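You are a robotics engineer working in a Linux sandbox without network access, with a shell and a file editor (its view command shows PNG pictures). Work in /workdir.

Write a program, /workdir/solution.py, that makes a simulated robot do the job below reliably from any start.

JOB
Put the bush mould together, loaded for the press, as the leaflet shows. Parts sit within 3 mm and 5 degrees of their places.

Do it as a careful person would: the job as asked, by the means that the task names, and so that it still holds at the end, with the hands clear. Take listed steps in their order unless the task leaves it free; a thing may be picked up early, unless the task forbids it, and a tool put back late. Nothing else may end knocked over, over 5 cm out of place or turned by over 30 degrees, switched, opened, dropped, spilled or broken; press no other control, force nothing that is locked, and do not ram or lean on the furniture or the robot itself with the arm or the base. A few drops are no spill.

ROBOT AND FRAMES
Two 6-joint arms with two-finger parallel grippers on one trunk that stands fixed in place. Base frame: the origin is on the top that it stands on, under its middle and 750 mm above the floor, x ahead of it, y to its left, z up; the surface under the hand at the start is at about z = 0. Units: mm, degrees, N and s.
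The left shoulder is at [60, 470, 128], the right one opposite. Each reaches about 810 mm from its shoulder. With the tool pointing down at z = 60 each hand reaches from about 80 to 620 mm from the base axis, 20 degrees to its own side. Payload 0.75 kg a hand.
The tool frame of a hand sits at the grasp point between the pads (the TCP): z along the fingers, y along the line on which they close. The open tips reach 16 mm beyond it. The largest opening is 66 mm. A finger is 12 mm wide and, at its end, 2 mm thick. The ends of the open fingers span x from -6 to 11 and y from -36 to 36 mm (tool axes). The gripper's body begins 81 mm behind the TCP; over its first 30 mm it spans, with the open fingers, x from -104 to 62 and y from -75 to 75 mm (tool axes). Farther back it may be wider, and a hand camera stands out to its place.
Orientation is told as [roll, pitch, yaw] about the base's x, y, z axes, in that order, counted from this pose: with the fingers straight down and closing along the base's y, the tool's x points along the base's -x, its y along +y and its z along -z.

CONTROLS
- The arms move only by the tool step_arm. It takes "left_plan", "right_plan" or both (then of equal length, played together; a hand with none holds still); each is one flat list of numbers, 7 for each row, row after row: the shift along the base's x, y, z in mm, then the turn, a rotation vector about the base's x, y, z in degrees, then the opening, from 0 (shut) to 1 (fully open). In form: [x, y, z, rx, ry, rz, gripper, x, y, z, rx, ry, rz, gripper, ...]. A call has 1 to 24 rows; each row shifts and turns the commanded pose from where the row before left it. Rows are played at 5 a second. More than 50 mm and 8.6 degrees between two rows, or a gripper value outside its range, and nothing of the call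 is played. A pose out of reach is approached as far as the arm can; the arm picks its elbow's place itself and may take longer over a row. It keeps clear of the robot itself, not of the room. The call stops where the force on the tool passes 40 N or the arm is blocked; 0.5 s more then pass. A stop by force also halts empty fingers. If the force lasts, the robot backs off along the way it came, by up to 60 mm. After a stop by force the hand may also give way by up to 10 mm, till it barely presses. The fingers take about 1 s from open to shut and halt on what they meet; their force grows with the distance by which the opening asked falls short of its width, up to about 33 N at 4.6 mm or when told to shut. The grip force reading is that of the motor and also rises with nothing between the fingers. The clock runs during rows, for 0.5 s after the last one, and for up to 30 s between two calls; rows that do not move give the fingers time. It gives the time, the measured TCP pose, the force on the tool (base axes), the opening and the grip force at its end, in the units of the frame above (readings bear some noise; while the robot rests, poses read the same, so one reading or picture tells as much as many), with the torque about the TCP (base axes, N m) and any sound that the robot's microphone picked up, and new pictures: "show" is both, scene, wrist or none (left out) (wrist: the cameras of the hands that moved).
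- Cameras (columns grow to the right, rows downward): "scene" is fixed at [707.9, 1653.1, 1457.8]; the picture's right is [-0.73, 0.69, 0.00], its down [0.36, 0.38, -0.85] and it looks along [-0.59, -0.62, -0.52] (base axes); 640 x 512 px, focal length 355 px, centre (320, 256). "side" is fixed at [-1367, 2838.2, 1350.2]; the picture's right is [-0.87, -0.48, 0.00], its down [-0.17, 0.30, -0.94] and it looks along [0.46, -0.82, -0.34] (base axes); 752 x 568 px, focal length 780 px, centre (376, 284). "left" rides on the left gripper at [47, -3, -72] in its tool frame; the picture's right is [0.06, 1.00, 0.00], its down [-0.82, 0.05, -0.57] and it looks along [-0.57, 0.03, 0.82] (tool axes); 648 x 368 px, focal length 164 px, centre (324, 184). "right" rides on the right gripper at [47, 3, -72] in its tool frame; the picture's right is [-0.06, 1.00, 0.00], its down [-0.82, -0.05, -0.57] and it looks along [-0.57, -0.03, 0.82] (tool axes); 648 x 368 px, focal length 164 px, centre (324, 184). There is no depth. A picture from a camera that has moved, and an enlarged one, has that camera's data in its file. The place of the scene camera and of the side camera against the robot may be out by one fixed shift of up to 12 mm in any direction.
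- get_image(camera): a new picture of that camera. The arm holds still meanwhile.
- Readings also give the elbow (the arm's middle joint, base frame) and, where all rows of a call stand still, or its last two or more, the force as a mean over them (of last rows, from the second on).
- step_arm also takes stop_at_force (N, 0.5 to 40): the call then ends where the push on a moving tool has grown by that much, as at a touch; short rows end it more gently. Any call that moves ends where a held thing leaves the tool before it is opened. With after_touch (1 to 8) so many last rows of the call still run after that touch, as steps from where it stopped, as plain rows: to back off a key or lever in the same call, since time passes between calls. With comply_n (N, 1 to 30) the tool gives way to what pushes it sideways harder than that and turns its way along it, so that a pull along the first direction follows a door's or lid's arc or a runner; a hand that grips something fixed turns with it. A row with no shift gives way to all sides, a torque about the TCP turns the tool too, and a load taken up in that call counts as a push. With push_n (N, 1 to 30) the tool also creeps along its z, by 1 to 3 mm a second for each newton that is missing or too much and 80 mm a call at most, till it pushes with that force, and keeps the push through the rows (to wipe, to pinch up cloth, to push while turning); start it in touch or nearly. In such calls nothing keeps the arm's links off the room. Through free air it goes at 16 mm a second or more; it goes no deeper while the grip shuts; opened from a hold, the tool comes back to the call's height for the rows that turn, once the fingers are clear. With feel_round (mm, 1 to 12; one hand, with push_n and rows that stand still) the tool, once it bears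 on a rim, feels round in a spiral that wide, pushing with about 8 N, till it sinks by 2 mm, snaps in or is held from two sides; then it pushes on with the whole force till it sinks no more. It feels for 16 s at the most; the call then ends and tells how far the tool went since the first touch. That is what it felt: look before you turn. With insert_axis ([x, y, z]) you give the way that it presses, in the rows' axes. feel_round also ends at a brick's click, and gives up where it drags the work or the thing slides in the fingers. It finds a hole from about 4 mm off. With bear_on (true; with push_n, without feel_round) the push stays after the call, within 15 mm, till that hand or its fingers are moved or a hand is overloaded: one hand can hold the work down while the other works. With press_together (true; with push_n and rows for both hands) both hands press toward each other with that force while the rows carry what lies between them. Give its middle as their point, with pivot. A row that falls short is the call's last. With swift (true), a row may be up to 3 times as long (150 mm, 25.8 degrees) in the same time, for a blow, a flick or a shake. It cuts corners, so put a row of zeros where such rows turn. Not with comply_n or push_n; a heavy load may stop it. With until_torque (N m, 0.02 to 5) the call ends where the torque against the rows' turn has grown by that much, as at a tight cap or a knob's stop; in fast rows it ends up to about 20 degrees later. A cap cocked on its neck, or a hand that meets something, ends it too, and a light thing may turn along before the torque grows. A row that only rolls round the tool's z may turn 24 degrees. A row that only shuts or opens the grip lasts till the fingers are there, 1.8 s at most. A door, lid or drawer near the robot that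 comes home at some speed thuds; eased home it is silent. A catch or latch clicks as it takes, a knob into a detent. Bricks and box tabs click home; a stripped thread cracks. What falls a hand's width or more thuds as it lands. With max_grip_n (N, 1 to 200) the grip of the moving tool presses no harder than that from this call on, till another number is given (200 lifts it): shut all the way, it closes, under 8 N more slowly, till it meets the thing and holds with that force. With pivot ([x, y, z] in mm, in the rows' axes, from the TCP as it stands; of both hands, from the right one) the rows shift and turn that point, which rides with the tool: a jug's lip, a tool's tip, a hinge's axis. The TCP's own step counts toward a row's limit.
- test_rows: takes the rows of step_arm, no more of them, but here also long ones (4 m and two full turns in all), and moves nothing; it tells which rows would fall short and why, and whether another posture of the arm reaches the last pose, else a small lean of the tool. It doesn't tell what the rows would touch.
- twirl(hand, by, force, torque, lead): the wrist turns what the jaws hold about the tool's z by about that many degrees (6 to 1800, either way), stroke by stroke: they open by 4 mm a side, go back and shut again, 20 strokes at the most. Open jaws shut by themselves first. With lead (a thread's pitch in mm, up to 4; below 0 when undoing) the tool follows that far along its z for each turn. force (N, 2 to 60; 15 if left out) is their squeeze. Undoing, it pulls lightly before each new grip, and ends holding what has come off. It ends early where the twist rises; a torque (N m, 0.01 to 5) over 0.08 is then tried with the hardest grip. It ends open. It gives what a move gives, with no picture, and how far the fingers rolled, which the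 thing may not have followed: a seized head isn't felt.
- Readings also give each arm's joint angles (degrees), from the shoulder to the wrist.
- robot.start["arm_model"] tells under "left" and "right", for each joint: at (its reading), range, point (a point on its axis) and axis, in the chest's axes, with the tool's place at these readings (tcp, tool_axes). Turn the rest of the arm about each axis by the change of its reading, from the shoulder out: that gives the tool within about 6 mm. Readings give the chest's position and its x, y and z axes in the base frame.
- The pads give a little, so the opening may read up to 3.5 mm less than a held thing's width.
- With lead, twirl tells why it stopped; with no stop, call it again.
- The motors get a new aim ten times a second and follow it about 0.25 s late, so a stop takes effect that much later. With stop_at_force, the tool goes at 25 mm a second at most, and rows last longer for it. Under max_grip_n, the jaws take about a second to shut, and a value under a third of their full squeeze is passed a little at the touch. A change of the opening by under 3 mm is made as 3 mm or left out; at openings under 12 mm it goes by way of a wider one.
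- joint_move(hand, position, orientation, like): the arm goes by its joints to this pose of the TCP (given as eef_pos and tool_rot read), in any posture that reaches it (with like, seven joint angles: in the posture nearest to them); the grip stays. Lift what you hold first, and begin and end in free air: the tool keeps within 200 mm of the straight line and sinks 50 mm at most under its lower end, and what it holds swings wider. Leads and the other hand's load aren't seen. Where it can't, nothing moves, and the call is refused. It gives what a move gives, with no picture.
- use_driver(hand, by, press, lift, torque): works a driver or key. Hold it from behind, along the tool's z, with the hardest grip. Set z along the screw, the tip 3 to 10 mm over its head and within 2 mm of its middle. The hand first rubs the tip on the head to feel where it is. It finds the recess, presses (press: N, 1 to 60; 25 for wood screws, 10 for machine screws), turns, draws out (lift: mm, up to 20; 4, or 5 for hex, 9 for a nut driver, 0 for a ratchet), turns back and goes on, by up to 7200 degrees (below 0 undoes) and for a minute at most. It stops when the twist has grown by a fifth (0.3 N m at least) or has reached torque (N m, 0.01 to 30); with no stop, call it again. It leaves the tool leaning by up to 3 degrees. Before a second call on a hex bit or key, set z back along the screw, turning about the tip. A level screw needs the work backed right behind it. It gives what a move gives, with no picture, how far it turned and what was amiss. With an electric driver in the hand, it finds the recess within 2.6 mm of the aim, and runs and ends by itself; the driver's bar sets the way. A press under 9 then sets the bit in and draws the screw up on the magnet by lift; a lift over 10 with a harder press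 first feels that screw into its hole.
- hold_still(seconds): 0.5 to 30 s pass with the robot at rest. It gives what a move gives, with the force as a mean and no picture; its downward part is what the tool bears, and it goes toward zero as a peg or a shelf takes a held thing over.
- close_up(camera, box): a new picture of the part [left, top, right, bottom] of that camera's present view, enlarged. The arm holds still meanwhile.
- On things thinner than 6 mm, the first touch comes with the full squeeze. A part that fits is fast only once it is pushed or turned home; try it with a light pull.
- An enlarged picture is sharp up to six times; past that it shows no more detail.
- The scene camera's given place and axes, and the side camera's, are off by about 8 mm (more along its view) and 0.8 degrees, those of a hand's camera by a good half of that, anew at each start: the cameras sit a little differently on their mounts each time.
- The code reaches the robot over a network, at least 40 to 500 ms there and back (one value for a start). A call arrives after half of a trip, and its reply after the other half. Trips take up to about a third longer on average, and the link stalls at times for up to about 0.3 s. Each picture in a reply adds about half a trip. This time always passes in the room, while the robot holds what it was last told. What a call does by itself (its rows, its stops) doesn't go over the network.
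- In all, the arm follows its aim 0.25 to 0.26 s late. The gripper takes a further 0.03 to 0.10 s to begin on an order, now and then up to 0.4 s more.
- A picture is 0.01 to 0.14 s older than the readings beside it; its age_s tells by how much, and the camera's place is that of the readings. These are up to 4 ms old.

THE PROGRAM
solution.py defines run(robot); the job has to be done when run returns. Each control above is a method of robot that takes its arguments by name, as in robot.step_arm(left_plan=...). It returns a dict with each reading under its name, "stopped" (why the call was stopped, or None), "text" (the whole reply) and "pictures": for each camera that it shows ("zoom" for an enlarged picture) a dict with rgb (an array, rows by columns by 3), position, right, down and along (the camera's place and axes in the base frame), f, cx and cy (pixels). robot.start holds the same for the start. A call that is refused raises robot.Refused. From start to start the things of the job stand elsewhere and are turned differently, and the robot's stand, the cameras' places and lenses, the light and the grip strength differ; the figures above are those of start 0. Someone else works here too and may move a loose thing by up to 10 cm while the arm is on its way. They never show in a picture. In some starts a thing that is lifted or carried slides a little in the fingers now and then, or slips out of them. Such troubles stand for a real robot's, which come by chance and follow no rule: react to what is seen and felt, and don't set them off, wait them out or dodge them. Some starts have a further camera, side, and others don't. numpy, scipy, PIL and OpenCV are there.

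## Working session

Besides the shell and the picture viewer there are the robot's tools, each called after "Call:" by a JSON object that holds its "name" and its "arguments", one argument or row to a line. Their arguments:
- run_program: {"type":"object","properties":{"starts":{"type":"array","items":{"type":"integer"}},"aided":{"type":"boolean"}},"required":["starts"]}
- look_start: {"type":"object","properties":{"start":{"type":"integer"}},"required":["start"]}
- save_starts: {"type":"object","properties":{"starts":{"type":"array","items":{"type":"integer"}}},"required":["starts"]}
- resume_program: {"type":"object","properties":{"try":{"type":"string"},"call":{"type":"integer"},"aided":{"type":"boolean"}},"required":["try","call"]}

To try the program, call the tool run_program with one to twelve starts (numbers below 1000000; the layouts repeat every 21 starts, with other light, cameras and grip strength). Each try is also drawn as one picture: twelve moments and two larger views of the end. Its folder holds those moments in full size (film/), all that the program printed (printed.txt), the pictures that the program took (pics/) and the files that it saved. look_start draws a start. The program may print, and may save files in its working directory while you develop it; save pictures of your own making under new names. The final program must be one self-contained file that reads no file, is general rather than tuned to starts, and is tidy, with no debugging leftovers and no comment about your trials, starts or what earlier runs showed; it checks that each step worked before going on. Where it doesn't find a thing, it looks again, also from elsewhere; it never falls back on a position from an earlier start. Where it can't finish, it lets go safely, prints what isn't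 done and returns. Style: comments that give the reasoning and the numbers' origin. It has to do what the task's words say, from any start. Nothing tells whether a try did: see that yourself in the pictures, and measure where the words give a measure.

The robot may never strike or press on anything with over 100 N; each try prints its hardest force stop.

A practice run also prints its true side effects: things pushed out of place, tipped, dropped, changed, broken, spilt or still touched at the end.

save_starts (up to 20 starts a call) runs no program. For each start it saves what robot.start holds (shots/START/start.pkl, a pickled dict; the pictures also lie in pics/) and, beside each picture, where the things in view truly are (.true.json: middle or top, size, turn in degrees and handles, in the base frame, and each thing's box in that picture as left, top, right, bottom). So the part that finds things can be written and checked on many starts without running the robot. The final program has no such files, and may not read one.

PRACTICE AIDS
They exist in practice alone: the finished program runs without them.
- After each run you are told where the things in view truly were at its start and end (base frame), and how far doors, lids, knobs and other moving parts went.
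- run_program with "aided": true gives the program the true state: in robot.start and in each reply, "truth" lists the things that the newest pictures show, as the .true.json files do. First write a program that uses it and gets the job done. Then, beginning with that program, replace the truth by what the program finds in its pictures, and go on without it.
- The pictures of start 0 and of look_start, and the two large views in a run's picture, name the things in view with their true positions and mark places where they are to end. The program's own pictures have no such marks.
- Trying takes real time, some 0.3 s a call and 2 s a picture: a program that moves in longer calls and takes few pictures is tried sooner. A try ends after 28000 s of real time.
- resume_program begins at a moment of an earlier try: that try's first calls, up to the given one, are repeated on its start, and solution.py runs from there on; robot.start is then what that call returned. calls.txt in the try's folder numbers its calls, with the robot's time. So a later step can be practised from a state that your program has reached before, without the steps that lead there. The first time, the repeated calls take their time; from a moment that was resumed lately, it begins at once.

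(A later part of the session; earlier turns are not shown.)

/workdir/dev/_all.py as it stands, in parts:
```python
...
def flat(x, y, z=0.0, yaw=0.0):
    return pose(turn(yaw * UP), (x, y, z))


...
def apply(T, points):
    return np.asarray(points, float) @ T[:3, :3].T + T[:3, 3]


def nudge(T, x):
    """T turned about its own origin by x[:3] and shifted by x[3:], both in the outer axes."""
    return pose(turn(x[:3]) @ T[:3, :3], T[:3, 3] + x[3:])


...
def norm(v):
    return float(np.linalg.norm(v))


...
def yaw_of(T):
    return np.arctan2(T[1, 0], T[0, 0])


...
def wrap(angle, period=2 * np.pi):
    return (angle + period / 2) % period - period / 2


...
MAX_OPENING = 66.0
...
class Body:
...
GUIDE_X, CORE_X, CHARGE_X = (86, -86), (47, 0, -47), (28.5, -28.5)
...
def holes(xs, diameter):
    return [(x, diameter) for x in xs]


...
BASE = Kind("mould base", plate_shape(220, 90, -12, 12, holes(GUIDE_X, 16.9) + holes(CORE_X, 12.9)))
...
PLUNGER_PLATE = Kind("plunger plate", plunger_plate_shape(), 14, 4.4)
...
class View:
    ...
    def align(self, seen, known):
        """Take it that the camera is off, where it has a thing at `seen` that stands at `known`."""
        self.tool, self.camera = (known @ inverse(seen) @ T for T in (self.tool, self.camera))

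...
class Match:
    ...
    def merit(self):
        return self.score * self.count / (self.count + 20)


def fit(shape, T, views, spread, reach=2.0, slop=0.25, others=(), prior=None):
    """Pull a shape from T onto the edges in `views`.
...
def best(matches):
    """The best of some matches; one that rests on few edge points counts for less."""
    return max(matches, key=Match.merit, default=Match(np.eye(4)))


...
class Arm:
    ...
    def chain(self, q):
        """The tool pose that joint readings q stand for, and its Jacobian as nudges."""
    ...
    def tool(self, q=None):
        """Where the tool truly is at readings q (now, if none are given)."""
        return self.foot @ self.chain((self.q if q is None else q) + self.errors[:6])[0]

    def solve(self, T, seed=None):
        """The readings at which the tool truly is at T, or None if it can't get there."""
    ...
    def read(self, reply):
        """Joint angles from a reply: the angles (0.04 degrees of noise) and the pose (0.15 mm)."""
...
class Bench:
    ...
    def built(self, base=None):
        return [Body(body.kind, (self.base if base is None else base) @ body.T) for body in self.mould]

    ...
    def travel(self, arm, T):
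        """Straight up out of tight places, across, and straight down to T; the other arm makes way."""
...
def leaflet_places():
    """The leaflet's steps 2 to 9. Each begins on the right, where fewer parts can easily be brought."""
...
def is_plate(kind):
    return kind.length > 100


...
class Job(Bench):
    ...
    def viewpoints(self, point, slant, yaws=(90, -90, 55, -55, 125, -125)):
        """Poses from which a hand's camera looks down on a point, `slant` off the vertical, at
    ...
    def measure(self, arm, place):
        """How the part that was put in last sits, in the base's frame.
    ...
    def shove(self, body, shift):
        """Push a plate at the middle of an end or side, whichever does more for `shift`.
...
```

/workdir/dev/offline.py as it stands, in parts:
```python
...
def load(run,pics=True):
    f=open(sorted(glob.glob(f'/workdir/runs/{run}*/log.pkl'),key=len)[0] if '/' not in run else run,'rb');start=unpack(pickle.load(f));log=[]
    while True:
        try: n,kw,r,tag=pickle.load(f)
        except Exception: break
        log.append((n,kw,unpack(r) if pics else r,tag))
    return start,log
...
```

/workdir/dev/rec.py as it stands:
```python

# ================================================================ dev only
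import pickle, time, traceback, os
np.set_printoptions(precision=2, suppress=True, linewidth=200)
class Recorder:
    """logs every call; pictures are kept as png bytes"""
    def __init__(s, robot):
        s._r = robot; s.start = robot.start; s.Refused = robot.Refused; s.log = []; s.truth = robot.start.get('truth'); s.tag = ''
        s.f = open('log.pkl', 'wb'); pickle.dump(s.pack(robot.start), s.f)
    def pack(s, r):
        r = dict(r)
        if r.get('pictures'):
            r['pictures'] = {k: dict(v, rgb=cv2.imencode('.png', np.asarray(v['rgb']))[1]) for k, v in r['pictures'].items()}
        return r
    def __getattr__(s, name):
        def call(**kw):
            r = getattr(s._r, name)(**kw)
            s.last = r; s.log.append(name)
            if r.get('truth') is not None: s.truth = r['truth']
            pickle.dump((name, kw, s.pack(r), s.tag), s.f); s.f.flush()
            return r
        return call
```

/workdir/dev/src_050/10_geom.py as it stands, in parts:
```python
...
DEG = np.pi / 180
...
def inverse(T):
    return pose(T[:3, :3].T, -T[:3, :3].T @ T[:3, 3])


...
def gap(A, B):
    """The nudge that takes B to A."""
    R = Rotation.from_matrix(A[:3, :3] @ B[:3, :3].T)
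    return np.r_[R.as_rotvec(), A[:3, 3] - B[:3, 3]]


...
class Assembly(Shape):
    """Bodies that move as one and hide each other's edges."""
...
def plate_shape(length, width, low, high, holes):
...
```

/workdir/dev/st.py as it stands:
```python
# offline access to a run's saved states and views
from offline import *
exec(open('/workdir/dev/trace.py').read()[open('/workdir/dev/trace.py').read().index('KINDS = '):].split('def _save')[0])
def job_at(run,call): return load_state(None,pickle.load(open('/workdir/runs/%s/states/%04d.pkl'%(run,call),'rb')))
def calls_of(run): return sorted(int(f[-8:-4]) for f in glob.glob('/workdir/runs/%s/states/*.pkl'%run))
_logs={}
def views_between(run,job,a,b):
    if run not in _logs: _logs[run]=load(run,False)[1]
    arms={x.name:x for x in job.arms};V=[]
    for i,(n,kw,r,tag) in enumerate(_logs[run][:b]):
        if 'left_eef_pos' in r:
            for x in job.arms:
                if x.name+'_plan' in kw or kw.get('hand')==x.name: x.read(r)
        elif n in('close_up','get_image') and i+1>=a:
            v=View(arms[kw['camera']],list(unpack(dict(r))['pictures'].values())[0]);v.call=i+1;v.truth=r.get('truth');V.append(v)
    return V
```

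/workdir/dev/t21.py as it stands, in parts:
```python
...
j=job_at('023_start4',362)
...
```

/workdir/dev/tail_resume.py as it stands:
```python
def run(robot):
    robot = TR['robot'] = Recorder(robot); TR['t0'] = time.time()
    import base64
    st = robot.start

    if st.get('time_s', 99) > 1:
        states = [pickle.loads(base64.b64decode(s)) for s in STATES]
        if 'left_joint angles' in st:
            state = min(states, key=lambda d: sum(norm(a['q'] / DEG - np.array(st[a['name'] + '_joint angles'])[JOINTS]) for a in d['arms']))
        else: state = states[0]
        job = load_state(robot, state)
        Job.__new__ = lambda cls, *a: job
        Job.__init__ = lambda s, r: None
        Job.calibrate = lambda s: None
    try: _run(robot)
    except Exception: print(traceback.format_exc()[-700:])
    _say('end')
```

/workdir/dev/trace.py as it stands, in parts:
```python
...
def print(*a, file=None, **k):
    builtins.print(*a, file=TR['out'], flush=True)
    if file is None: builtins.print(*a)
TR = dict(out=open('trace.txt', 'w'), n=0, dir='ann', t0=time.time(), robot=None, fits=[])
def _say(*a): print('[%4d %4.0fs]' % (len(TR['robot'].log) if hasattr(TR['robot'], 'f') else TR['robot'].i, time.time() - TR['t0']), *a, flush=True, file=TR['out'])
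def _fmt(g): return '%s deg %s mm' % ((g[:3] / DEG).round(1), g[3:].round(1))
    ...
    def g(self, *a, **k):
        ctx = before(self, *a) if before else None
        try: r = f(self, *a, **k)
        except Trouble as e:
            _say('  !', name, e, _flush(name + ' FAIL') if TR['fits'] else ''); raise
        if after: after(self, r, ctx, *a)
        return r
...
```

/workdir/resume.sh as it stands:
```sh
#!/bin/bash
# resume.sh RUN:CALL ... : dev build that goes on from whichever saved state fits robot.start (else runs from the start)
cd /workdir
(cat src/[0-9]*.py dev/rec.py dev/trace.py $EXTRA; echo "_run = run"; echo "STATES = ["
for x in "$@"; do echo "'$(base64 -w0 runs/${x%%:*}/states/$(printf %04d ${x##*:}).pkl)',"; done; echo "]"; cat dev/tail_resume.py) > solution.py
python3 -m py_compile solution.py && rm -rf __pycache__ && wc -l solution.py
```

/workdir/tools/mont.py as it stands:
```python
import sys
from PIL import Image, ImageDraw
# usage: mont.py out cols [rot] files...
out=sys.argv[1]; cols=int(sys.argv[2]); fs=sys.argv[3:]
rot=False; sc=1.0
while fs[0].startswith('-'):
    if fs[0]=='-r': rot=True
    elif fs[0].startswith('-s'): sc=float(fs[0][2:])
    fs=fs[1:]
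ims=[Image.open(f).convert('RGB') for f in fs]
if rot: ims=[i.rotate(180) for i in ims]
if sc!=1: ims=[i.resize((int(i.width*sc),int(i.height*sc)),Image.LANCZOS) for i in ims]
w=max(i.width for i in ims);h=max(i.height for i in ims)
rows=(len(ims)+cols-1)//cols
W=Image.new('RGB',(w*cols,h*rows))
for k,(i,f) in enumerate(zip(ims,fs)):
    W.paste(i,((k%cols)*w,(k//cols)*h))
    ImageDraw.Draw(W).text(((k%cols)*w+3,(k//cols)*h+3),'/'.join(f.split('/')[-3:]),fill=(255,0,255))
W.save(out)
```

```bash
cd /workdir && ls runs/054_start34/ann runs/054_start34/pics | tr '\n' ' '; python3 tools/mont.py /tmp/v.png 2 $(ls runs/054_start34/ann/*verify*)
```

```text
runs/054_start34/ann: 000_look_plunger_plate.jpg 001_aim_plunger_plate.jpg 002_aim_plunger_plate.jpg 003_thread.jpg 004_verify_plunger_plate.jpg 005_verify_plunger_plate.jpg 006_verify_plunger_plate.jpg 007_verify_plunger_plate.jpg 008_verify_plunger_plate.jpg 009_verify_plunger_plate.jpg  runs/054_start34/pics: 523_zoom.json 523_zoom.png 526_zoom.json 526_zoom.png 535_right.json 535_right.png 556_right.json 556_right.png 566_right.json 566_right.png 571_scene.json 571_scene.png 574_zoom.json 574_zoom.png 576_zoom.json 576_zoom.png 579_zoom.json 579_zoom.png 581_zoom.json 581_zoom.png 584_zoom.json 584_zoom.png 587_zoom.json 587_zoom.png 
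```

View /tmp/v.png

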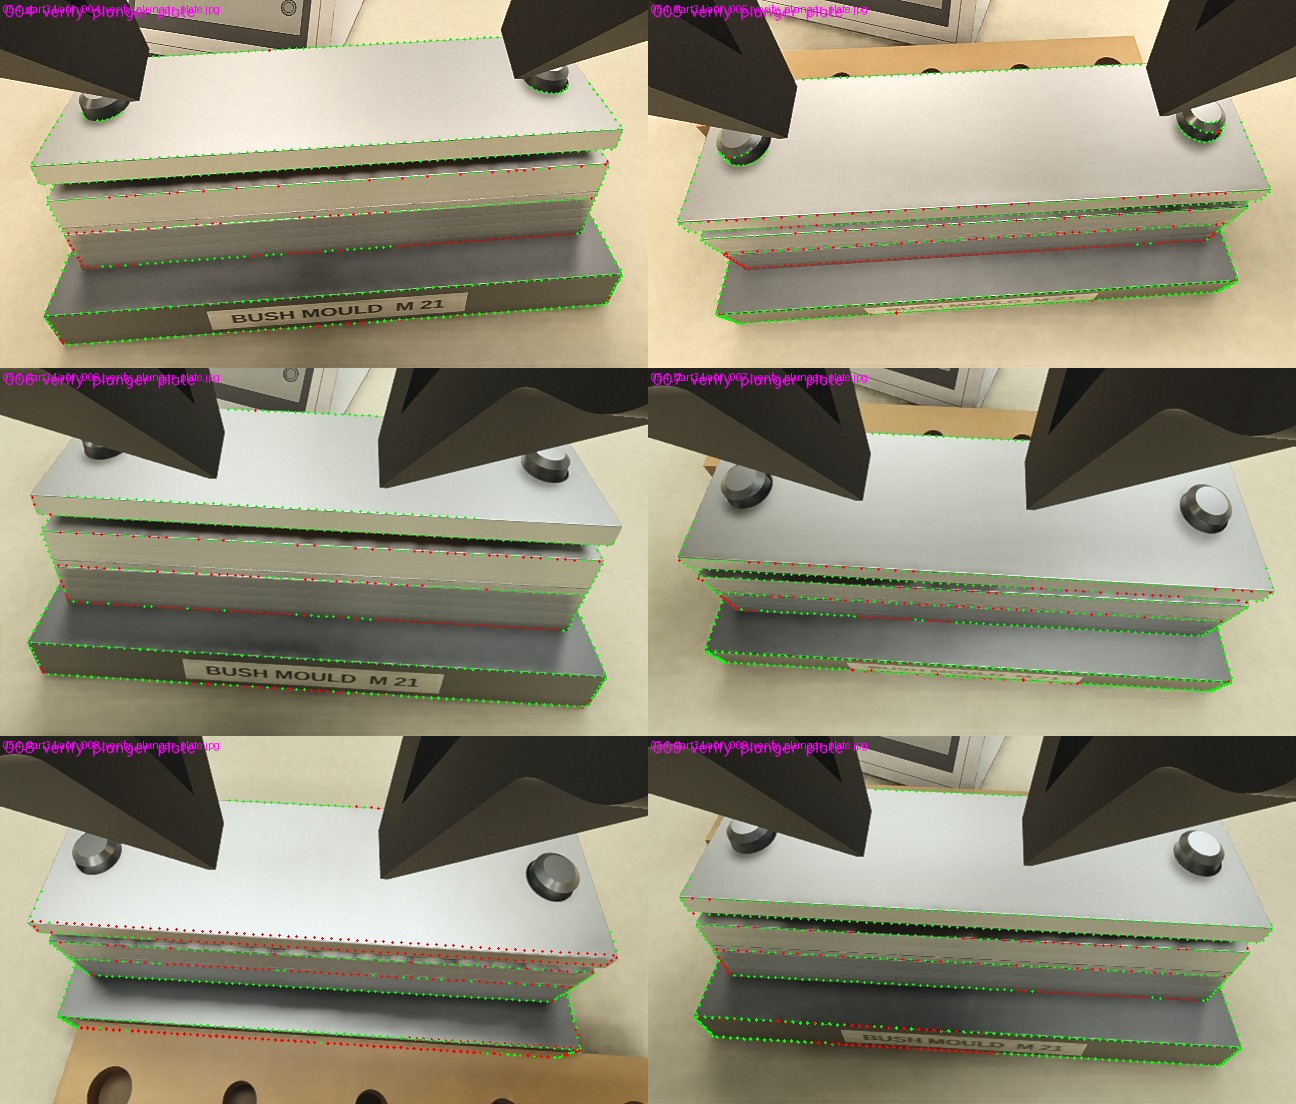

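```bash
cd /workdir/dev && cat offline.py | head -30; grep -n -A22 "^def plate_shape" ../src/10_geom.py; cat > t41.py <<'E'
from st import *
import sys
run='054_start34'; j=job_at(run,0); V=[v for v in views_between(run,j,47,70) if hasattr(v,'arm')]
pl=leaflet_places()[-1]; mem=j.mould+[Body(pl.kind,pl.T)]; A=Assembly(mem)
for v in V:
    m=best(fit(A,j.base,[v],np.r_[.3*DEG,.3*DEG,2*DEG,5,5,1.5],r,.4) for r in (1.5,4))
    b=fit(BASE.shape,m.T,[v],np.r_[[.3*DEG]*3,2,2,.5],2,.25,[Body(x.kind,m.T@x.T) for x in mem[1:]])
    print(v.arm.name,'%.2f %.2f'%(m.merit(),b.merit()),gap(m.T,j.base)/np.r_[[DEG]*3,1,1,1],gap(b.T,m.T)/np.r_[[DEG]*3,1,1,1]); v.align(m.T,j.base)
oth=j.built()
for L,W,lo,hi in [(204,56,1,11),(204,56,0.5,11),(204,56,0,11),(204,56,1.5,11),(204,56.5,1,11),(204,55.5,1,11),(203.5,56,1,11),(204.5,56,1,11)]:
    s=plate_shape(L,W,lo,hi,holes(GUIDE_X,17.4))
    m=fit(s,j.base@pl.T,V,np.r_[[1*DEG]*3,2,2,2],1.5,.25,oth)
    print(L,W,lo,hi,'%.3f'%m.merit(),gap(inverse(j.base)@m.T,pl.T)/np.r_[[DEG]*3,1,1,1])
E
python3 - <<'E'
import re
s=open('/workdir/dev/st.py').read()
s=s.replace("elif n in('close_up','get_image') and i+1>=a:","elif n in('close_up','get_image') and i+1>=a and kw['camera'] in arms:")
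open('/workdir/dev/st.py','w').write(s)
E
python3 t41.py
```

```text
# load the sources as one module for offline work
import glob,pickle,sys,time,os
_src=''.join(open(f).read() for f in sorted(glob.glob('/workdir/src/[0-8]*.py')))
exec(compile(_src,'/workdir/dev/_all.py','exec'))
open('/workdir/dev/_all.py','w').write(_src)
np.set_printoptions(precision=2,suppress=True,linewidth=200)
class FakeRobot:
    def __init__(s,start): s.start=start
def tile(ims,cols):
    ims=list(ims)
    while len(ims)%cols: ims.append(np.zeros_like(ims[0]))
    return np.vstack([np.hstack(ims[i:i+cols]) for i in range(0,len(ims),cols)])
def show(ims,cols=3,name='/tmp/v.png'): cv2.imwrite(name,tile(ims,cols)[...,::-1])
def draw(view,shape,T,others=(),im=None,col=None):
    im=view.rgb.copy() if im is None else im
    P,uv,n=view.samples(shape,T,others)
    if len(P)==0: return im
    off,st=view.edge_peaks(uv,n,3);w=(st*np.exp(-.5*off**2)).max(1)
    for p,k in zip(uv,w):
        if 0<=p[0]<647 and 0<=p[1]<367: cv2.circle(im,(int(round(p[0])),int(round(p[1]))),1,col or ((0,255,0) if k>.4 else (255,0,0)),-1)
    return im
def label(im,t): cv2.putText(im,t,(4,16),0,.5,(255,0,255),1,cv2.LINE_AA);return im
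def unpack(r):
    if r.get('pictures'):
        r['pictures']={k:dict(v,rgb=cv2.imdecode(v['rgb'],1)) for k,v in r['pictures'].items()}
    return r
def load(run,pics=True):
    f=open(sorted(glob.glob(f'/workdir/runs/{run}*/log.pkl'),key=len)[0] if '/' not in run else run,'rb');start=unpack(pickle.load(f));log=[]
    while True:
        try: n,kw,r,tag=pickle.load(f)
256:def plate_shape(length, width, low, high, holes):
257-    shape = Shape(3.0)
258-    shape.box(length, width, low, high)
259-    shape.pitch = 1.8
260-    for x, diameter in holes:
261-        shape.ring((x, 0, high), diameter / 2)
262-    return shape
263-
264-
265-def slab_shape(size, radius):
266-    """A block with rounded edges, about its middle."""
267-    shape, half = Shape(1.5), np.array(size) / 2
268-    for i, j, k in ((0, 1, 2), (1, 2, 0), (2, 0, 1)):
269-        for a, b in itertools.product((-1, 1), repeat=2):
270-            along, face, other = np.eye(3)[i], a * np.eye(3)[j], b * np.eye(3)[k]
271-            middle, reach = (face + other) * (half - radius), along * (half - radius)
272-            shape.fillet(middle - reach, middle + reach, radius, face, other)
273-    shape.solids.append(cuboid(*zip(-half, half)))
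274-    return shape
275-
276-
277-# ---------------------------------------------------------------- the gripper, in the tool frame
278-
right 0.60 0.64 [ 0.36 -0.27 -0.02 -0.57 -0.3   0.16] [-0.06 -0.62  0.05  0.17  0.19  0.61]
right 0.61 0.78 [ 0.35 -0.04 -0.07 -0.33 -0.69 -0.08] [-0.02  0.03  0.07  0.18  0.18  0.35]
left 0.55 0.63 [ 0.33 -0.47  0.14 -0.26 -0.26  0.48] [-0.08 -0.61  0.06  0.14  0.09  0.5 ]
left 0.64 0.73 [ 0.34 -0.03  0.07  0.03 -0.65 -0.08] [-0.03 -0.05  0.04  0.22  0.12  0.35]
left 0.52 0.49 [-0.03  0.03  0.06 -0.84 -0.03 -0.49] [ 0.    0.63 -0.01  0.01  0.21  0.37]
left 0.62 0.62 [ 0.4  -0.09  0.18 -0.23 -0.7   0.18] [-0.   -0.16 -0.02  0.17  0.12  0.41]
204 56 1 11 0.854 [-0.78 -0.2  -0.13  0.11 -0.15 -0.12]
204 56 0.5 11 0.791 [-0.8  -0.2  -0.13  0.11 -0.12  0.03]
204 56 0 11 0.676 [-0.75 -0.21 -0.13  0.11 -0.07  0.13]
204 56 1.5 11 0.820 [-0.72 -0.19 -0.13  0.11 -0.15 -0.28]
204 56.5 1 11 0.761 [-1.3  -0.14 -0.1   0.17 -0.19 -0.04]
204 55.5 1 11 0.864 [-0.34 -0.2  -0.14  0.06 -0.07 -0.31]
203.5 56 1 11 0.838 [-0.83 -0.21 -0.15  0.07 -0.19 -0.07]
204.5 56 1 11 0.857 [-0.73 -0.18 -0.13  0.13 -0.1  -0.19]
```

```bash
cd /workdir; cat > dev/x_lean.py <<'E'
# injected: plates are shoved off their places and back again
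def _truth(s):
    r = TR['robot'].get_image(camera='scene'); t = r['truth']; t = t['things'] if isinstance(t, dict) else t
    b = [x for x in t if x['name'] == 'mould base'][0]; B = flat(*b['centre'][:2], 0, yaw_of(s.base))
    _say('TRUE', b['centre'][:2], ' '.join('%s(%.1f %.1f)%s' % (x['name'][:3], *apply(inverse(B), x['centre'])[:2], x['tilt'] or '') for x in t if ('plate' in x['name'] or x['name'] in ('guide pin', 'rubber charge')) and abs(apply(inverse(B), x['centre'])[1]) < 20))
def _look(s, pl):
    o = s.viewpoints((s.base @ pl.T)[:3, 3], 35 * DEG, (90, -90))[0]; o.arm.grip = MAX_OPENING
    s.travel(o.arm, o.tool); m = s.measure(o.arm, pl); g = gap(m.T, pl.body.T)
    _say('SEEN', o.arm.name, 'yaw %d' % (wrap(np.arctan2(-o.tool[1, 0], -o.tool[0, 0]) - yaw_of(s.base)) / DEG), 'ease %.1f' % o.ease, _fmt(g), '%.2f' % m.merit())
    _truth(s)
    return m
_verify2 = Job.verify
def _v(s, pl):
    if not is_plate(pl.kind): return _verify2(s, pl)
    m = _look(s, pl); k = 1 if pl.kind is PLUNGER_PLATE else 0.7
    for target in TARGETS:
        for i in range(3):
            T = s.base @ m.T; shift = (s.base @ flat(*np.multiply(target, k)) @ pl.body.T - T)[:3, 3] * (1, 1, 0)
            if norm(shift) < 1.2: break
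            _say('SHOVE to', target, (s.base[:3, :3].T @ shift).round(1)); s.shove(Body(pl.kind, T), shift)
            m = _look(s, pl)
Job.verify = _v
E
sed 's/TARGETS/((3.2, 0), (0, 0), (-3.2, 0), (0, 0), (0, 2.8), (0, 0))/' dev/x_lean.py > /tmp/x.py; EXTRA=/tmp/x.py ./resume.sh 027_start34:468 027_start36:475 027_start52:477 027_start38:487
```

```text
2111 solution.py
```

Call:
{"name": "resume_program", "arguments": {
  "try": "027_start34",
  "call": 468,
  "aided": true
}}

```text
start 34: the program ran to its end; ended at 1508 s after 252 calls; force stops 0; side effects: none; picture: runs/055_start34/film.png
truly, at the start (base frame, mm): mould base middle [250.0, 16.0, 12.0], turned -93.0 degrees; guide pin middle [365.0, 124.0, 50.0], turned -90.0 degrees; guide pin middle [365.0, -84.0, 50.0], turned -90.0 degrees; core pin middle [289.0, -127.0, 20.0], turned -14.0 degrees; inner tube middle [80.0, 5.0, 12.0], turned -97.0 degrees; outer shell middle [95.0, -57.0, 12.0], turned -35.0 degrees; core pin middle [169.0, 16.0, 20.0], turned 134.0 degrees; inner tube middle [369.0, 176.0, 12.0], turned -98.0 degrees; outer shell middle [110.0, 321.0, 12.0], turned 152.0 degrees; core pin middle [419.0, 27.0, 20.0], turned 174.0 degrees; inner tube middle [303.0, 334.0, 12.0], turned -56.0 degrees; outer shell middle [378.0, 352.0, 12.0], turned 26.0 degrees; cavity plate middle [65.0, -241.0, 12.0], turned 155.0 degrees; pot plate middle [260.0, -276.0, 10.0], turned -80.0 degrees; rubber charge middle [289.0, 277.0, 6.0], turned -36.0 degrees; rubber charge middle [85.0, 189.0, 6.0], turned -44.0 degrees
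truly, at the end (base frame, mm): mould base middle [250.0, 16.0, 12.0], turned -93.0 degrees; guide pin middle [255.0, 102.0, 51.0], turned -104.0 degrees; guide pin middle [246.0, -70.0, 51.0], turned -82.0 degrees; cavity plate middle [250.0, 16.0, 36.0], turned 87.0 degrees; pot plate middle [251.0, 16.0, 58.0], turned -93.0 degrees; rubber charge middle [251.0, -11.0, 58.0], turned -92.0 degrees; rubber charge middle [254.0, 45.0, 58.0], turned -93.0 degrees; plunger plate middle [251.0, 16.0, 75.0], turned -93.0 degrees; set button middle [251.0, 407.0, 6.0], turned -80.0 degrees; set button middle [185.0, 407.0, 6.0], turned -40.0 degrees; set button middle [251.0, 471.0, 6.0], turned -105.0 degrees; set button middle [185.0, 471.0, 6.0], turned -65.0 degrees; spacer ring middle [317.0, 454.0, 5.0], turned -90.0 degrees; set button middle [251.0, 535.0, 6.0], turned -130.0 degrees; spacer ring middle [377.0, 454.0, 5.0], turned -90.0 degrees; spacer ring middle [317.0, 520.0, 5.0], turned -90.0 degrees
The mould is together and loaded.
```

```bash
cd /workdir && d=$(ls -d runs/* | tail -1); echo $d; sed -n '/SEEN/,$p' $d/trace.txt | cut -c14-150 | grep -v "merits\|in hand\|SITS" | sed 's/  */ /g'
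```

```text
runs/055_start34
SEEN right yaw 90 ease 29.2 [-1.3 -0.2 -0. ] deg [ 1.1 -0.6 -0.7] mm 0.84
TRUE [250.0, 16.0] gui(-85.1 -0.3)1 gui(86.1 -0.6)2 cav(0.1 -1.0) pot(1.0 -0.9) rub(29.0 0.5) rub(-27.1 0.6) plu(2.0 -0.9)
SHOVE to (3.2, 0) [2.1 0.6 0. ]
 step off 4.10 z 93.3 [ 0.3 -0.1 0.1] deg [ 3.5 2. -0.5] mm F [-3.3 8.4 -1.1] (0.0,)
 step off 3.98 z 93.1 [ 0.5 0.1 -0. ] deg [ 3. 2.5 -0.7] mm F [-1.8 6.5 -0.6] (0.0,)
 step off 5.34 z 92.7 [0.6 0.2 0.5] deg [ 4.3 3.1 -1.1] mm F [-1. 7.8 0.2] (0.0,)
 step off 5.11 z 92.8 [0.8 0.5 0.5] deg [ 3.4 3.7 -1. ] mm F [-2.8 7.9 -0.5] (0.0,)
 step off 6.77 z 93.0 [0.6 0. 0.6] deg [ 5.5 3.8 -0.8] mm F [-0.5 6.6 2.3] (0.0,)
 step off 5.95 z 92.6 [0.9 0.4 0.3] deg [ 3.9 4.3 -1.2] mm F [-3. 8.8 -0.2] (0.0,)
 step off 7.28 z 92.7 [0.8 0.3 0.4] deg [ 5. 5.2 -1.1] mm F [-0.7 9.7 1.5] (0.0,)
 step off 8.31 z 92.8 [0.8 0.3 0.4] deg [ 5.9 5.7 -1. ] mm F [-0.7 9.4 0.7] (0.0,)
 step off 9.79 z 92.3 [0.8 0.2 0.7] deg [ 7.3 6.3 -1.5] mm F [ 0.3 10.8 2.5] (0.0,)
 step off 10.89 z 92.3 [0.8 0.2 0.7] deg [ 8.5 6.7 -1.5] mm F [ 0.6 10.2 1.4] (0.0,)
SEEN left yaw 90 ease 30.7 [-1.1 -0.2 -0.2] deg [ 2.1 -0.6 -0.6] mm 0.84
TRUE [250.0, 16.0] gui(-84.1 -0.3)2 gui(87.1 -0.6)3 cav(1.0 0.1) pot(2.0 -0.9) rub(30.0 0.5) rub(-26.1 0.7) plu(2.0 -0.9)
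SHOVE to (3.2, 0) [1.1 0.6 0. ]
 step off 1.54 z 93.9 [ 0.2 -0.1 0.1] deg [ 0.7 1.3 -0. ] mm F [-1.9 7. -1.3] (0.0,)
 step off 2.98 z 93.0 [ 0.4 -0.1 -0.2] deg [ 2.1 2. -0.9] mm F [-2.6 8.5 0.5] (0.0,)
 step off 4.67 z 92.6 [0.4 0.1 0.1] deg [ 3.9 2.5 -1.3] mm F [-2.9 8.7 -1.1] (0.0,)
 step off 4.50 z 92.5 [0.8 0.8 0.1] deg [ 3.4 3. -1.4] mm F [-2.3 8.7 -0.9] (0.0,)
 step off 6.63 z 91.7 [1.3 0.8 0.1] deg [ 5.6 3.5 -2.2] mm F [-1.1 8.4 0.9] (0.0,)
 step off 6.14 z 92.5 [1.7 1.4 0.2] deg [ 4.7 3.9 -1.4] mm F [-3. 9.1 -0.8] (0.0,)
 step off 7.68 z 92.0 [1.8 1.5 0.4] deg [ 6.1 4.6 -1.9] mm F [-0.7 9.8 1.6] (0.0,)
 step off 8.48 z 91.8 [2. 1.7 0.2] deg [ 6.7 5.2 -2.1] mm F [-3.1 10.4 -0.8] (0.0,)
 step off 9.48 z 91.2 [2.1 1.8 0.2] deg [ 7.4 5.9 -2.7] mm F [-1.9 12.7 -1. ] (0.0,)
 step off 10.60 z 91.1 [2.2 1.8 0.3] deg [ 8.5 6.4 -2.8] mm F [-1.6 13. -0.4] (0.0,)
SEEN left yaw 90 ease 30.7 [-1.1 -0.2 -0.1] deg [ 2.1 -0.6 -0.6] mm 0.84
TRUE [250.0, 16.0] gui(-84.1 -0.3)3 gui(87.1 -0.6)3 cav(1.0 0.1) pot(2.0 0.1) rub(30.0 0.5) rub(-26.1 0.7) plu(3.0 -0.8)
SHOVE to (3.2, 0) [1.1 0.6 0. ]
 step off 1.81 z 92.8 [0.1 0.1 0. ] deg [ 0.5 1.7 -1.1] mm F [-3. 4.5 -0.5] (0.0,)
 step off 2.58 z 92.9 [0.1 0.1 0. ] deg [ 1.1 2.3 -1. ] mm F [-3.1 6.2 -0.9] (0.0,)
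 step off 4.04 z 93.0 [ 0.3 -0.4 0.1] deg [ 2.5 3. -0.9] mm F [-1.7 5.4 -0.3] (0.0,)
 step off 4.74 z 92.8 [ 0.4 -0.2 0.5] deg [ 3.1 3.4 -1.1] mm F [-2.9 7. -0.4] (0.0,)
 step off 6.29 z 92.7 [ 0.3 -0.1 0.3] deg [ 4.7 4. -1.2] mm F [-0.8 9.3 1.4] (0.0,)
 step off 7.13 z 92.6 [ 0.3 -0.1 0.3] deg [ 5.4 4.5 -1.4] mm F [-2.9 9. 0. ] (0.0,)
 step off 8.29 z 92.6 [ 0.3 -0. 0.3] deg [ 6.5 5. -1.3] mm F [-1.5 9.2 0.3] (0.0,)
 step off 8.48 z 92.0 [ 0.7 -0.2 0.5] deg [ 6.5 5.2 -1.9] mm F [-2.4 8.5 0.3] (0.0,)
 step off 9.60 z 92.1 [ 0.7 -0.2 0.6] deg [ 7.5 5.7 -1.9] mm F [-0.6 5.9 -0.1] (0.0,)
 step off 10.35 z 91.8 [ 0.8 -0.1 0.7] deg [ 8. 6.3 -2.1] mm F [ 0.3 7.6 -0.2] (0.0,)
SEEN left yaw 90 ease 30.7 [-1. -0.2 -0.2] deg [ 2.1 -0.6 -0.5] mm 0.85
TRUE [250.0, 16.0] gui(-84.1 -0.3)3 gui(87.1 -0.6)3 cav(1.0 0.1) pot(2.0 0.1) rub(30.0 0.5) rub(-26.1 0.7) plu(3.0 -0.8)
SHOVE to (0, 0) [-2.1 0.6 0. ]
 step off 3.05 z 93.5 [-0.3 0.1 -0.1] deg [ 1.1 -2.8 -1.3] mm F [-2.6 -8.3 -0.8] (0.0,)
 step off 3.30 z 94.0 [-0.2 -0.1 -0.4] deg [ 2.2 -2.3 -0.8] mm F [-1.8 -5.8 0.8] (0.0,)
 step off 2.70 z 94.4 [ 0. 0.3 -0.6] deg [ 1.9 -1.9 -0.4] mm F [-0.9 -5.9 -0.1] (0.0,)
 step off 3.36 z 93.9 [-0.3 -0.1 -0.3] deg [ 2.3 -2.3 -0.9] mm F [-1.6 -8.3 0.3] (0.0,)
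SEEN right yaw 90 ease 29.2 [-1.2 -0.1 -0.1] deg [-0.6 -0.4 -0.7] mm 0.84
TRUE [250.0, 16.0] gui(-86.1 -0.4) gui(86.1 -0.6)1 cav(1.0 0.1) pot(0.0 0.0) rub(28.0 0.4) rub(-28.1 0.6) plu(0.1 -1.0)
SHOVE to (-3.2, 0) [-2.6 0.4 0. ]
 step off 3.58 z 92.8 [-0.6 0.1 -0. ] deg [ 0.6 -3.4 -1.6] mm F [-2.4 -8.1 -0.8] (0.0,)
 step off 4.57 z 92.7 [-0.7 -0.1 -0.2] deg [ 1.9 -4. -1.7] mm F [-2.8 -7.2 0.1] (0.0,)
 step off 5.32 z 93.7 [-0.6 -0.2 -0.3] deg [ 3.5 -3.8 -0.7] mm F [-2.4 -9.7 0.3] (0.0,)
 step off 6.42 z 93.6 [-0.6 -0.2 -0.5] deg [ 4.7 -4.2 -0.8] mm F [-2. -9.1 -0.2] (0.0,)
 step off 7.39 z 93.7 [-0.7 -0.2 -0.5] deg [ 5.6 -4.5 -0.7] mm F [-1.4 -8.2 -0.2] (0.0,)
 step off 7.38 z 93.8 [-0.7 -0.2 -0.6] deg [ 5.7 -4.4 -0.6] mm F [-2.9 -9.8 -0.9] (0.0,)
 step off 8.28 z 93.6 [-0.8 -0.3 -0.6] deg [ 6.6 -4.6 -0.8] mm F [ -1.8 -10.2 -1.1] (0.0,)
 step off 8.36 z 92.1 [-1. -0.1 -0.5] deg [ 6.6 -4.7 -2.3] mm F [ -3. -11.5 0.1] (0.0,)
 step off 7.06 z 92.3 [-1.3 0.4 -0.4] deg [ 4.6 -5.1 -2.1] mm F [ -1.9 -10.7 -2. ] (0.0,)
 step off 7.31 z 92.5 [-1.3 0.3 -0.4] deg [ 4.4 -5.5 -1.8] mm F [ -1.4 -10.9 0.2] (0.0,)
SEEN right yaw 90 ease 29.2 [-1. 0.3 -0. ] deg [-1.9 -0.5 -0.5] mm 0.84
TRUE [250.0, 16.0] gui(-87.1 -0.4)3 gui(84.1 -0.7)3 cav(-1.0 -0.1) pot(-2.0 -0.1) rub(25.0 0.3) rub(-31.1 1.4) plu(-2.9 -1.2)
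SHOVE to (-3.2, 0) [-1.3 0.5 0. ]
 step off 1.33 z 91.9 [-0.2 -0.1 0. ] deg [ 0.9 -0.9 -1.9] mm F [-2.6 -7.3 -0.7] (0.0,)
 step off 2.56 z 91.7 [-0.6 0. -0.8] deg [ 2. -1.3 -2.1] mm F [-2.4 -7.9 -1.3] (0.0,)
 step off 2.96 z 91.7 [-0.8 0.1 -0.5] deg [ 2.1 -1.8 -2.2] mm F [-2.1 -7.6 -0.3] (0.0,)
 step off 4.12 z 90.8 [-1. 0.2 -0.5] deg [ 2.8 -2.8 -3. ] mm F [-2.1 -8.2 -0.2] (0.0,)
 step off 4.94 z 90.6 [-1.1 0.2 -0.5] deg [ 3.3 -3.4 -3.2] mm F [ -2.5 -10.3 -0.7] (0.0,)
 step off 5.77 z 90.9 [-1.3 0.4 -0.4] deg [ 3.6 -4.2 -2.9] mm F [ -2.5 -11.8 -1.1] (0.0,)
 step off 6.62 z 89.9 [-1.5 0.5 -0.5] deg [ 4.4 -4.6 -3.9] mm F [ -3. -11.4 0.5] (0.0,)
 step off 7.45 z 89.7 [-2. 0.7 -0.5] deg [ 5.2 -4.9 -4.2] mm F [ -2.7 -11.2 -1.6] (0.0,)
 step off 8.10 z 89.7 [-2.2 0.9 -0.4] deg [ 5.7 -5.4 -4.1] mm F [-2.3 -9.9 -1.2] (0.0,)
SEEN right yaw 90 ease 29.2 [-1.1 0.2 0. ] deg [-2.2 -0.4 -0.6] mm 0.85
TRUE [250.0, 16.0] gui(-87.1 -0.4)3 gui(84.1 -0.7)3 cav(-1.0 -0.1) pot(-2.0 -0.1) rub(25.0 0.3) rub(-31.1 1.4) plu(-2.9 -1.2)
SHOVE to (0, 0) [2.2 0.4 0. ]
 step off 2.74 z 93.5 [ 0.6 0.3 -0. ] deg [ 1. 2.4 -1.1] mm F [-3.5 7. -0.9] (0.0,)
 step off 3.27 z 93.7 [0.5 0.3 0.1] deg [ 1.8 2.6 -1. ] mm F [-3. 6.9 1.3] (0.0,)
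 step off 3.17 z 93.9 [0.3 0.5 0.3] deg [ 2.4 2.1 -0.8] mm F [-2.9 7.3 -0.9] (0.0,)
 step off 2.80 z 93.7 [0.9 0.4 0.1] deg [ 1.4 2.3 -1. ] mm F [-1.7 5.7 -1.5] (0.0,)
 step off 2.92 z 94.2 [ 0.5 0.3 -0.2] deg [ 2.5 1.5 -0.5] mm F [-0.7 5.3 1.7] (0.0,)
 step off 1.19 z 94.1 [1. 1.3 0.2] deg [ 0.9 0.8 -0.5] mm F [-3. 7.5 -0.5] (0.0,)
 step off 1.28 z 94.7 [ 1.3 0.9 -0.5] deg [ 1.4 0.2 -0. ] mm F [-2.9 7.5 -0.4] (0.0,)
 step off 0.74 z 94.8 [ 1.3 1.6 -0.4] deg [-0.3 -0.4 0.2] mm F [-2.7 5.5 -0.2] (0.0,)
 step off 0.83 z 95.0 [ 1.4 1.3 -0.4] deg [ 1. -0.9 0.3] mm F [-2.2 4.3 0.1] (0.0,)
 step off 1.38 z 95.0 [ 1.8 1.6 -1.5] deg [-0.8 -1.1 0.3] mm F [-3.8 4. -0.1] (0.0,)
SEEN left yaw 90 ease 30.7 [-1. -0.2 -0. ] deg [ 1.2 -0.3 -0.6] mm 0.85
TRUE [250.0, 16.0] gui(-85.1 -0.3)1 gui(86.1 -0.6)1 cav(0.0 0.0) pot(1.0 0.1) rub(29.0 0.5) rub(-27.1 1.6) plu(2.0 -0.9)
SHOVE to (0, 0) [-1.2 0.3 0. ]
 step off 2.10 z 93.5 [-0.2 -0.1 0.1] deg [-0.7 -1.9 -1.2] mm F [-1.6 -4.9 -1. ] (0.0,)
 step off 3.66 z 93.5 [-0.2 0.3 0.1] deg [-2.4 -2.6 -1.2] mm F [-3.3 -5.5 -0.8] (0.0,)
 step off 2.64 z 93.1 [-0.5 -0.1 0.2] deg [-0.4 -2.5 -1.6] mm F [-3.2 -7.2 0.1] (0.0,)
 step off 2.95 z 93.2 [-0.4 0.1 0.1] deg [-0.1 -2.8 -1.5] mm F [-0.8 -4.7 1.2] (0.0,)
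 step off 3.12 z 93.4 [-0.3 0.1 0.1] deg [ 0.1 -3. -1.3] mm F [-1.5 -4.2 0.9] (0.0,)
SEEN right yaw 90 ease 29.2 [-1.2 0.1 0. ] deg [-0.6 -0.1 -0.7] mm 0.85
TRUE [250.0, 16.0] gui(-86.1 -0.4) gui(86.1 0.4) cav(0.0 0.0) pot(0.0 0.0) rub(27.0 0.4) rub(-30.1 1.5) plu(-1.0 -0.1)
SHOVE to (0, 2.8) [0.6 2.9 0. ]
 step off 5.29 z 92.1 [ 0.3 0. -0.5] deg [-5.2 -0.7 -1.5] mm F [-2.9 5.1 0. ] (0.0,)
 step off 6.28 z 91.8 [ 0.1 0.3 -0.6] deg [-6.1 -1.3 -1.7] mm F [-3.1 6.8 -0.1] (0.0,)
 step off 6.94 z 91.8 [ 0.2 0.3 -0.6] deg [-6.6 -1.7 -1.8] mm F [-2.2 1.9 0.5] (0.0,)
 step off 7.65 z 91.8 [ 0.2 0.3 -0.7] deg [-7.3 -1.9 -1.7] mm F [-3. 2.8 -0.1] (0.0,)
 step off 8.30 z 91.9 [ 0.2 0.2 -0.7] deg [-7.9 -2.3 -1.6] mm F [-3.6 4.1 -0.9] (0.0,)
 step off 9.22 z 92.0 [ 0.2 0.1 -0.7] deg [-8.8 -2.7 -1.6] mm F [-4.3 5.4 0.1] (0.0,)
 step off 10.22 z 92.0 [ 0.2 0.1 -0.7] deg [-9.7 -3. -1.6] mm F [-3.2 1.3 0.5] (0.0,)
 step off 11.07 z 92.0 [ 0.8 0.2 -1.1] deg [-10.8 -2.4 -1.5] mm F [-4.8 6.8 -0.8] (0.0,)
 step off 12.05 z 92.1 [ 0.8 0.3 -1.1] deg [-11.7 -2.6 -1.4] mm F [-4.1 2.9 1.1] (0.0,)
 step off 13.20 z 92.1 [ 0.6 0.4 -1.3] deg [-12.5 -3.8 -1.4] mm F [-4.1 3. -0.1] (0.0,)
 travel off [ 0.6 0.3 -0.1] deg [-0.2 -0.4 -6.3] mm
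SEEN left yaw 90 ease 30.7 [-0.6 -0.2 -0.1] deg [-0.7 1. -0.5] mm 0.84
TRUE [250.0, 16.0] gui(-86.1 0.6) gui(86.1 0.4) cav(0.0 0.0) pot(0.0 0.0) rub(26.9 2.4) rub(-29.2 2.5) plu(-1.0 0.9)
SHOVE to (0, 2.8) [0.7 1.8 0. ]
 step off 3.82 z 92.7 [ 0.5 0.3 -0.4] deg [-3.7 0. -0.8] mm F [-2.7 5. -0.7] (0.0,)
 step off 4.81 z 92.9 [ 0.6 0.4 -0.4] deg [-4.7 0. -0.6] mm F [-3.8 7.9 -0.9] (0.0,)
 step off 5.78 z 93.1 [ 0.6 0.4 -0.4] deg [-5.7 -0.1 -0.4] mm F [-4.7 7. -0.7] (0.0,)
 step off 6.80 z 93.2 [ 0.5 0.4 -0.4] deg [-6.7 -0.2 -0.3] mm F [-3.6 3.1 -0.3] (0.0,)
 step off 7.81 z 93.2 [ 0.6 0.4 -0.8] deg [-7.7 -0.3 -0.4] mm F [-3.7 4.1 0.3] (0.0,)
 step off 8.99 z 93.2 [ 0.3 0.4 -0.9] deg [-8.8 -1.5 -0.3] mm F [-3.8 1.6 1.3] (0.0,)
 step off 9.97 z 93.1 [ 0.3 0.5 -0.9] deg [-9.7 -1.9 -0.4] mm F [-4.4 3.7 0.2] (0.0,)
 step off 10.95 z 93.1 [ 0.3 0.5 -0.8] deg [-10.5 -2.5 -0.4] mm F [-3.5 -0.9 0.6] (0.0,)
 step off 11.99 z 92.8 [ 0.4 0.6 -1.1] deg [-11.5 -2.7 -0.7] mm F [-4.2 4.1 0.4] (0.0,)
 step off 12.99 z 92.8 [ 0.4 0.6 -1.2] deg [-12.4 -3.3 -0.7] mm F [-4.8 3.9 -0.1] (0.0,)
SEEN left yaw 90 ease 30.7 [-0.6 0.1 0.1] deg [-0.3 1. -0.4] mm 0.85
TRUE [250.0, 16.0] gui(-86.1 0.6)1 gui(86.1 0.4)1 cav(0.0 0.0) pot(-0.1 1.0) rub(26.9 2.4) rub(-29.2 2.5) plu(-0.1 1.0)
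SHOVE to (0, 2.8) [0.3 1.8 0. ]
 step off 3.84 z 93.4 [-0.3 0.2 -0.2] deg [-3.8 -0.3 -0.1] mm F [-2.6 4.5 1.1] (0.0,)
 step off 4.92 z 93.2 [-0.2 0.2 -0.4] deg [-4.8 -0.5 -0.3] mm F [-3.4 2.6 0.2] (0.0,)
 step off 5.88 z 93.0 [-0.2 0.2 -0.5] deg [-5.7 -0.9 -0.6] mm F [-3.5 3.8 1. ] (0.0,)
 step off 6.88 z 93.0 [-0.2 0.3 -0.7] deg [-6.7 -1.2 -0.6] mm F [-3.3 4. 1. ] (0.0,)
 step off 7.96 z 92.9 [-0.1 0.2 -0.8] deg [-7.7 -1.5 -0.6] mm F [-4. 4.1 0.7] (0.0,)
 step off 8.98 z 93.0 [-0.2 0.2 -0.8] deg [-8.7 -1.8 -0.6] mm F [-3.5 4.4 0.5] (0.0,)
 step off 10.00 z 93.1 [-0.1 0.3 -1. ] deg [-9.5 -2.7 -0.5] mm F [-5.5 5.6 -0.3] (0.0,)
 step off 11.01 z 93.0 [-0.1 0.3 -1. ] deg [-10.4 -3.3 -0.6] mm F [-3.6 2.2 1.2] (0.0,)
 step off 12.02 z 92.9 [-0.1 0.3 -1. ] deg [-11.3 -3.9 -0.6] mm F [-4. 1.8 0.3] (0.0,)
 step off 12.86 z 92.7 [-0. 0.3 -1.1] deg [-12.1 -4.1 -0.9] mm F [-4.1 -1.1 0.5] (0.0,)
SEEN left yaw 90 ease 30.7 [-0.5 0. 0. ] deg [-0.3 1.1 -0.3] mm 0.83
TRUE [250.0, 16.0] gui(-86.1 0.6)1 gui(86.1 0.4)1 cav(0.0 0.0) pot(-0.1 1.0) rub(26.9 2.4) rub(-29.2 2.5) plu(-0.1 1.0)
together and loaded.
end
```

```bash
cd /workdir/dev && grep -n "SHOVE" ../runs/055_start34/trace.txt | cut -c1-80; cat > t42.py <<'E'
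from st import *
run='055_start34'; j=job_at(run,0); log=load(run,False)[1]
arms={a.name:a for a in j.arms}
lo,hi=int(sys.argv[1]),int(sys.argv[2])
for i,(n,kw,r,tag) in enumerate(log):
    if n!='step_arm': continue
    name='left' if 'left_plan' in kw else 'right'; a=arms[name]
    for row in np.reshape(kw[name+'_plan'],(-1,7)): a.aim=nudge(a.aim,np.r_[row[3:6]*DEG,row[:3]])
    a.read(r)
    if lo<=i+1<=hi:
        T,J=a.chain(a.q); g=gap(a.aim,T); dq=np.linalg.solve(J,g)/DEG
        print(i+1,name,'q',(a.q/DEG).round(2),'lead',dq.round(2),g[3:].round(1),'F',r[name+'_contact_force'],r[name+'_wrist_torque'])
E
python3 t42.py 186 204
```

```text
26:[  30   93s] SHOVE to (3.2, 0) [2.1 0.6 0. ]
41:[  51  256s] SHOVE to (3.2, 0) [1.1 0.6 0. ]
56:[  72  399s] SHOVE to (3.2, 0) [1.1 0.6 0. ]
71:[  93  542s] SHOVE to (0, 0) [-2.1  0.6  0. ]
80:[ 108  606s] SHOVE to (-3.2, 0) [-2.6  0.4  0. ]
95:[ 129  749s] SHOVE to (-3.2, 0) [-1.3  0.5  0. ]
109:[ 149  865s] SHOVE to (0, 0) [2.2 0.4 0. ]
124:[ 170  960s] SHOVE to (0, 0) [-1.2  0.3  0. ]
134:[ 186 1022s] SHOVE to (0, 2.8) [0.6 2.9 0. ]
150:[ 208 1156s] SHOVE to (0, 2.8) [0.7 1.8 0. ]
165:[ 229 1288s] SHOVE to (0, 2.8) [0.3 1.8 0. ]
187 right q [ 29.   -31.99 120.88  -3.6   88.69  25.81] lead [ 0.28 -0.64 -0.03  0.18 -0.03  0.44] [-1.4  1.   2.3] F [0.7, 1.8, 1.8] [-0.13, 0.06, 0.01]
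188 left q [ 58.03  -6.36 101.11  -7.65  80.9  -44.98] lead [ 0.24 -0.09 -1.09 -0.18 -0.26 -0.08] [ 2.  -4.8  6.6] F [-2.5, 4.5, -0.7] [0.14, 0.15, 0.04]
189 left q [ 81.02  21.64  86.49 -14.8   65.98 -97.89] lead [ 0.03 -0.12 -0.97  0.19  0.13 -0.33] [-0.1 -4.5  6. ] F [-0.7, 3.0, 0.6] [0.19, 0.09, 0.06]
190 left q [ 79.91  22.05  86.7  -13.78  65.89 -99.49] lead [-0.22 -0.24 -0.44  0.22 -0.02 -0.41] [ 1.5 -2.   4.2] F [-1.8, 0.6, 2.8] [0.04, -0.06, 0.02]
191 left q [  78.98   22.18   86.03  -13.9    65.91 -100.39] lead [-0.12 -0.29 -0.82 -0.19 -0.23 -0.23] [ 2.4 -4.6  7. ] F [-2.2, 7.1, -0.5] [-0.01, 0.05, 0.01]
192 left q [  78.5    22.33   85.69  -13.96   65.9  -100.97] lead [-0.05 -0.3  -0.55 -0.3  -0.46  0.01] [ 2.  -4.2  5.8] F [-1.0, 5.8, -0.9] [-0.02, 0.08, 0.02]
193 left q [  78.5    22.74   85.59  -14.     65.78 -101.42] lead [-0.73 -0.46 -0.6  -0.25 -0.6  -0.19] [ 7.5 -3.5  7.4] F [-2.9, 5.1, 0.0] [0.16, -0.01, 0.06]
194 left q [  78.37   22.74   85.59  -13.7    65.58 -101.69] lead [-0.71 -0.31 -0.84 -0.22  0.2  -0.05] [ 7.2 -1.8  7.2] F [-3.1, 6.8, -0.1] [-0.15, -0.08, -0.07]
195 left q [  78.33   22.8    85.52  -13.69   65.6  -101.82] lead [-0.79 -0.36 -0.77 -0.53  0.18 -0.05] [ 8.7 -1.2  7.5] F [-2.2, 1.9, 0.5] [0.1, 0.1, 0.03]
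196 left q [  78.29   22.8    85.5   -13.69   65.62 -101.98] lead [-0.88 -0.32 -0.83 -0.52  0.26 -0.01] [ 9.4 -1.1  7.4] F [-3.0, 2.8, -0.1] [0.0, 0.0, 0.03]
197 left q [  78.3    22.81   85.49  -13.81   65.61 -101.91] lead [-1.   -0.32 -0.82 -0.4   0.26 -0.2 ] [10.1 -0.7  7.3] F [-3.6, 4.1, -0.9] [-0.11, 0.14, 0.0]
198 left q [  78.32   22.81   85.48  -13.89   65.6  -101.88] lead [-1.15 -0.33 -0.82 -0.31  0.28 -0.35] [11.  -0.3  7.3] F [-4.3, 5.4, 0.1] [-0.15, 0.08, -0.01]
199 left q [  78.32   22.81   85.48  -13.89   65.6  -101.88] lead [-1.27 -0.32 -0.83 -0.31  0.3  -0.47] [11.9  0.   7.3] F [-3.2, 1.3, 0.5] [-0.04, 0.11, 0.02]
200 left q [  78.3    22.97   85.2   -13.8    66.23 -102.42] lead [-1.37 -0.48 -0.54 -0.4  -0.32 -0.05] [12.9 -0.5  7.3] F [-4.8, 6.8, -0.8] [-0.16, -0.06, -0.04]
201 left q [  78.26   22.96   85.18  -13.72   66.24 -102.55] lead [-1.45 -0.33 -0.76 -0.48 -0.06 -0.06] [13.9 -0.4  7.1] F [-4.1, 2.9, 1.1] [-0.1, -0.04, -0.04]
202 left q [  78.21   23.     85.11  -13.58   66.   -102.81] lead [-1.52 -0.38 -0.67 -0.61 -0.25  0.07] [14.9 -0.4  7.3] F [-4.1, 3.0, -0.1] [0.19, 0.02, 0.02]
203 left q [  78.23   23.13   85.02  -13.58   66.02 -102.79] lead [-0.08 -0.43 -0.48 -0.29 -0.46 -0.02] [ 2.2 -3.9  6.5] F [-2.1, 4.5, 0.3] [0.05, 0.08, 0.06]
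204 left q [ 80.25  22.47  86.96 -14.44  65.39 -98.92] lead [ 0.07 -1.74 -0.15 -0.01 -0.06  0.1 ] [-0.2 -2.3 15.2] F [2.1, -8.4, -1.2] [0.13, 0.06, 0.05]
```

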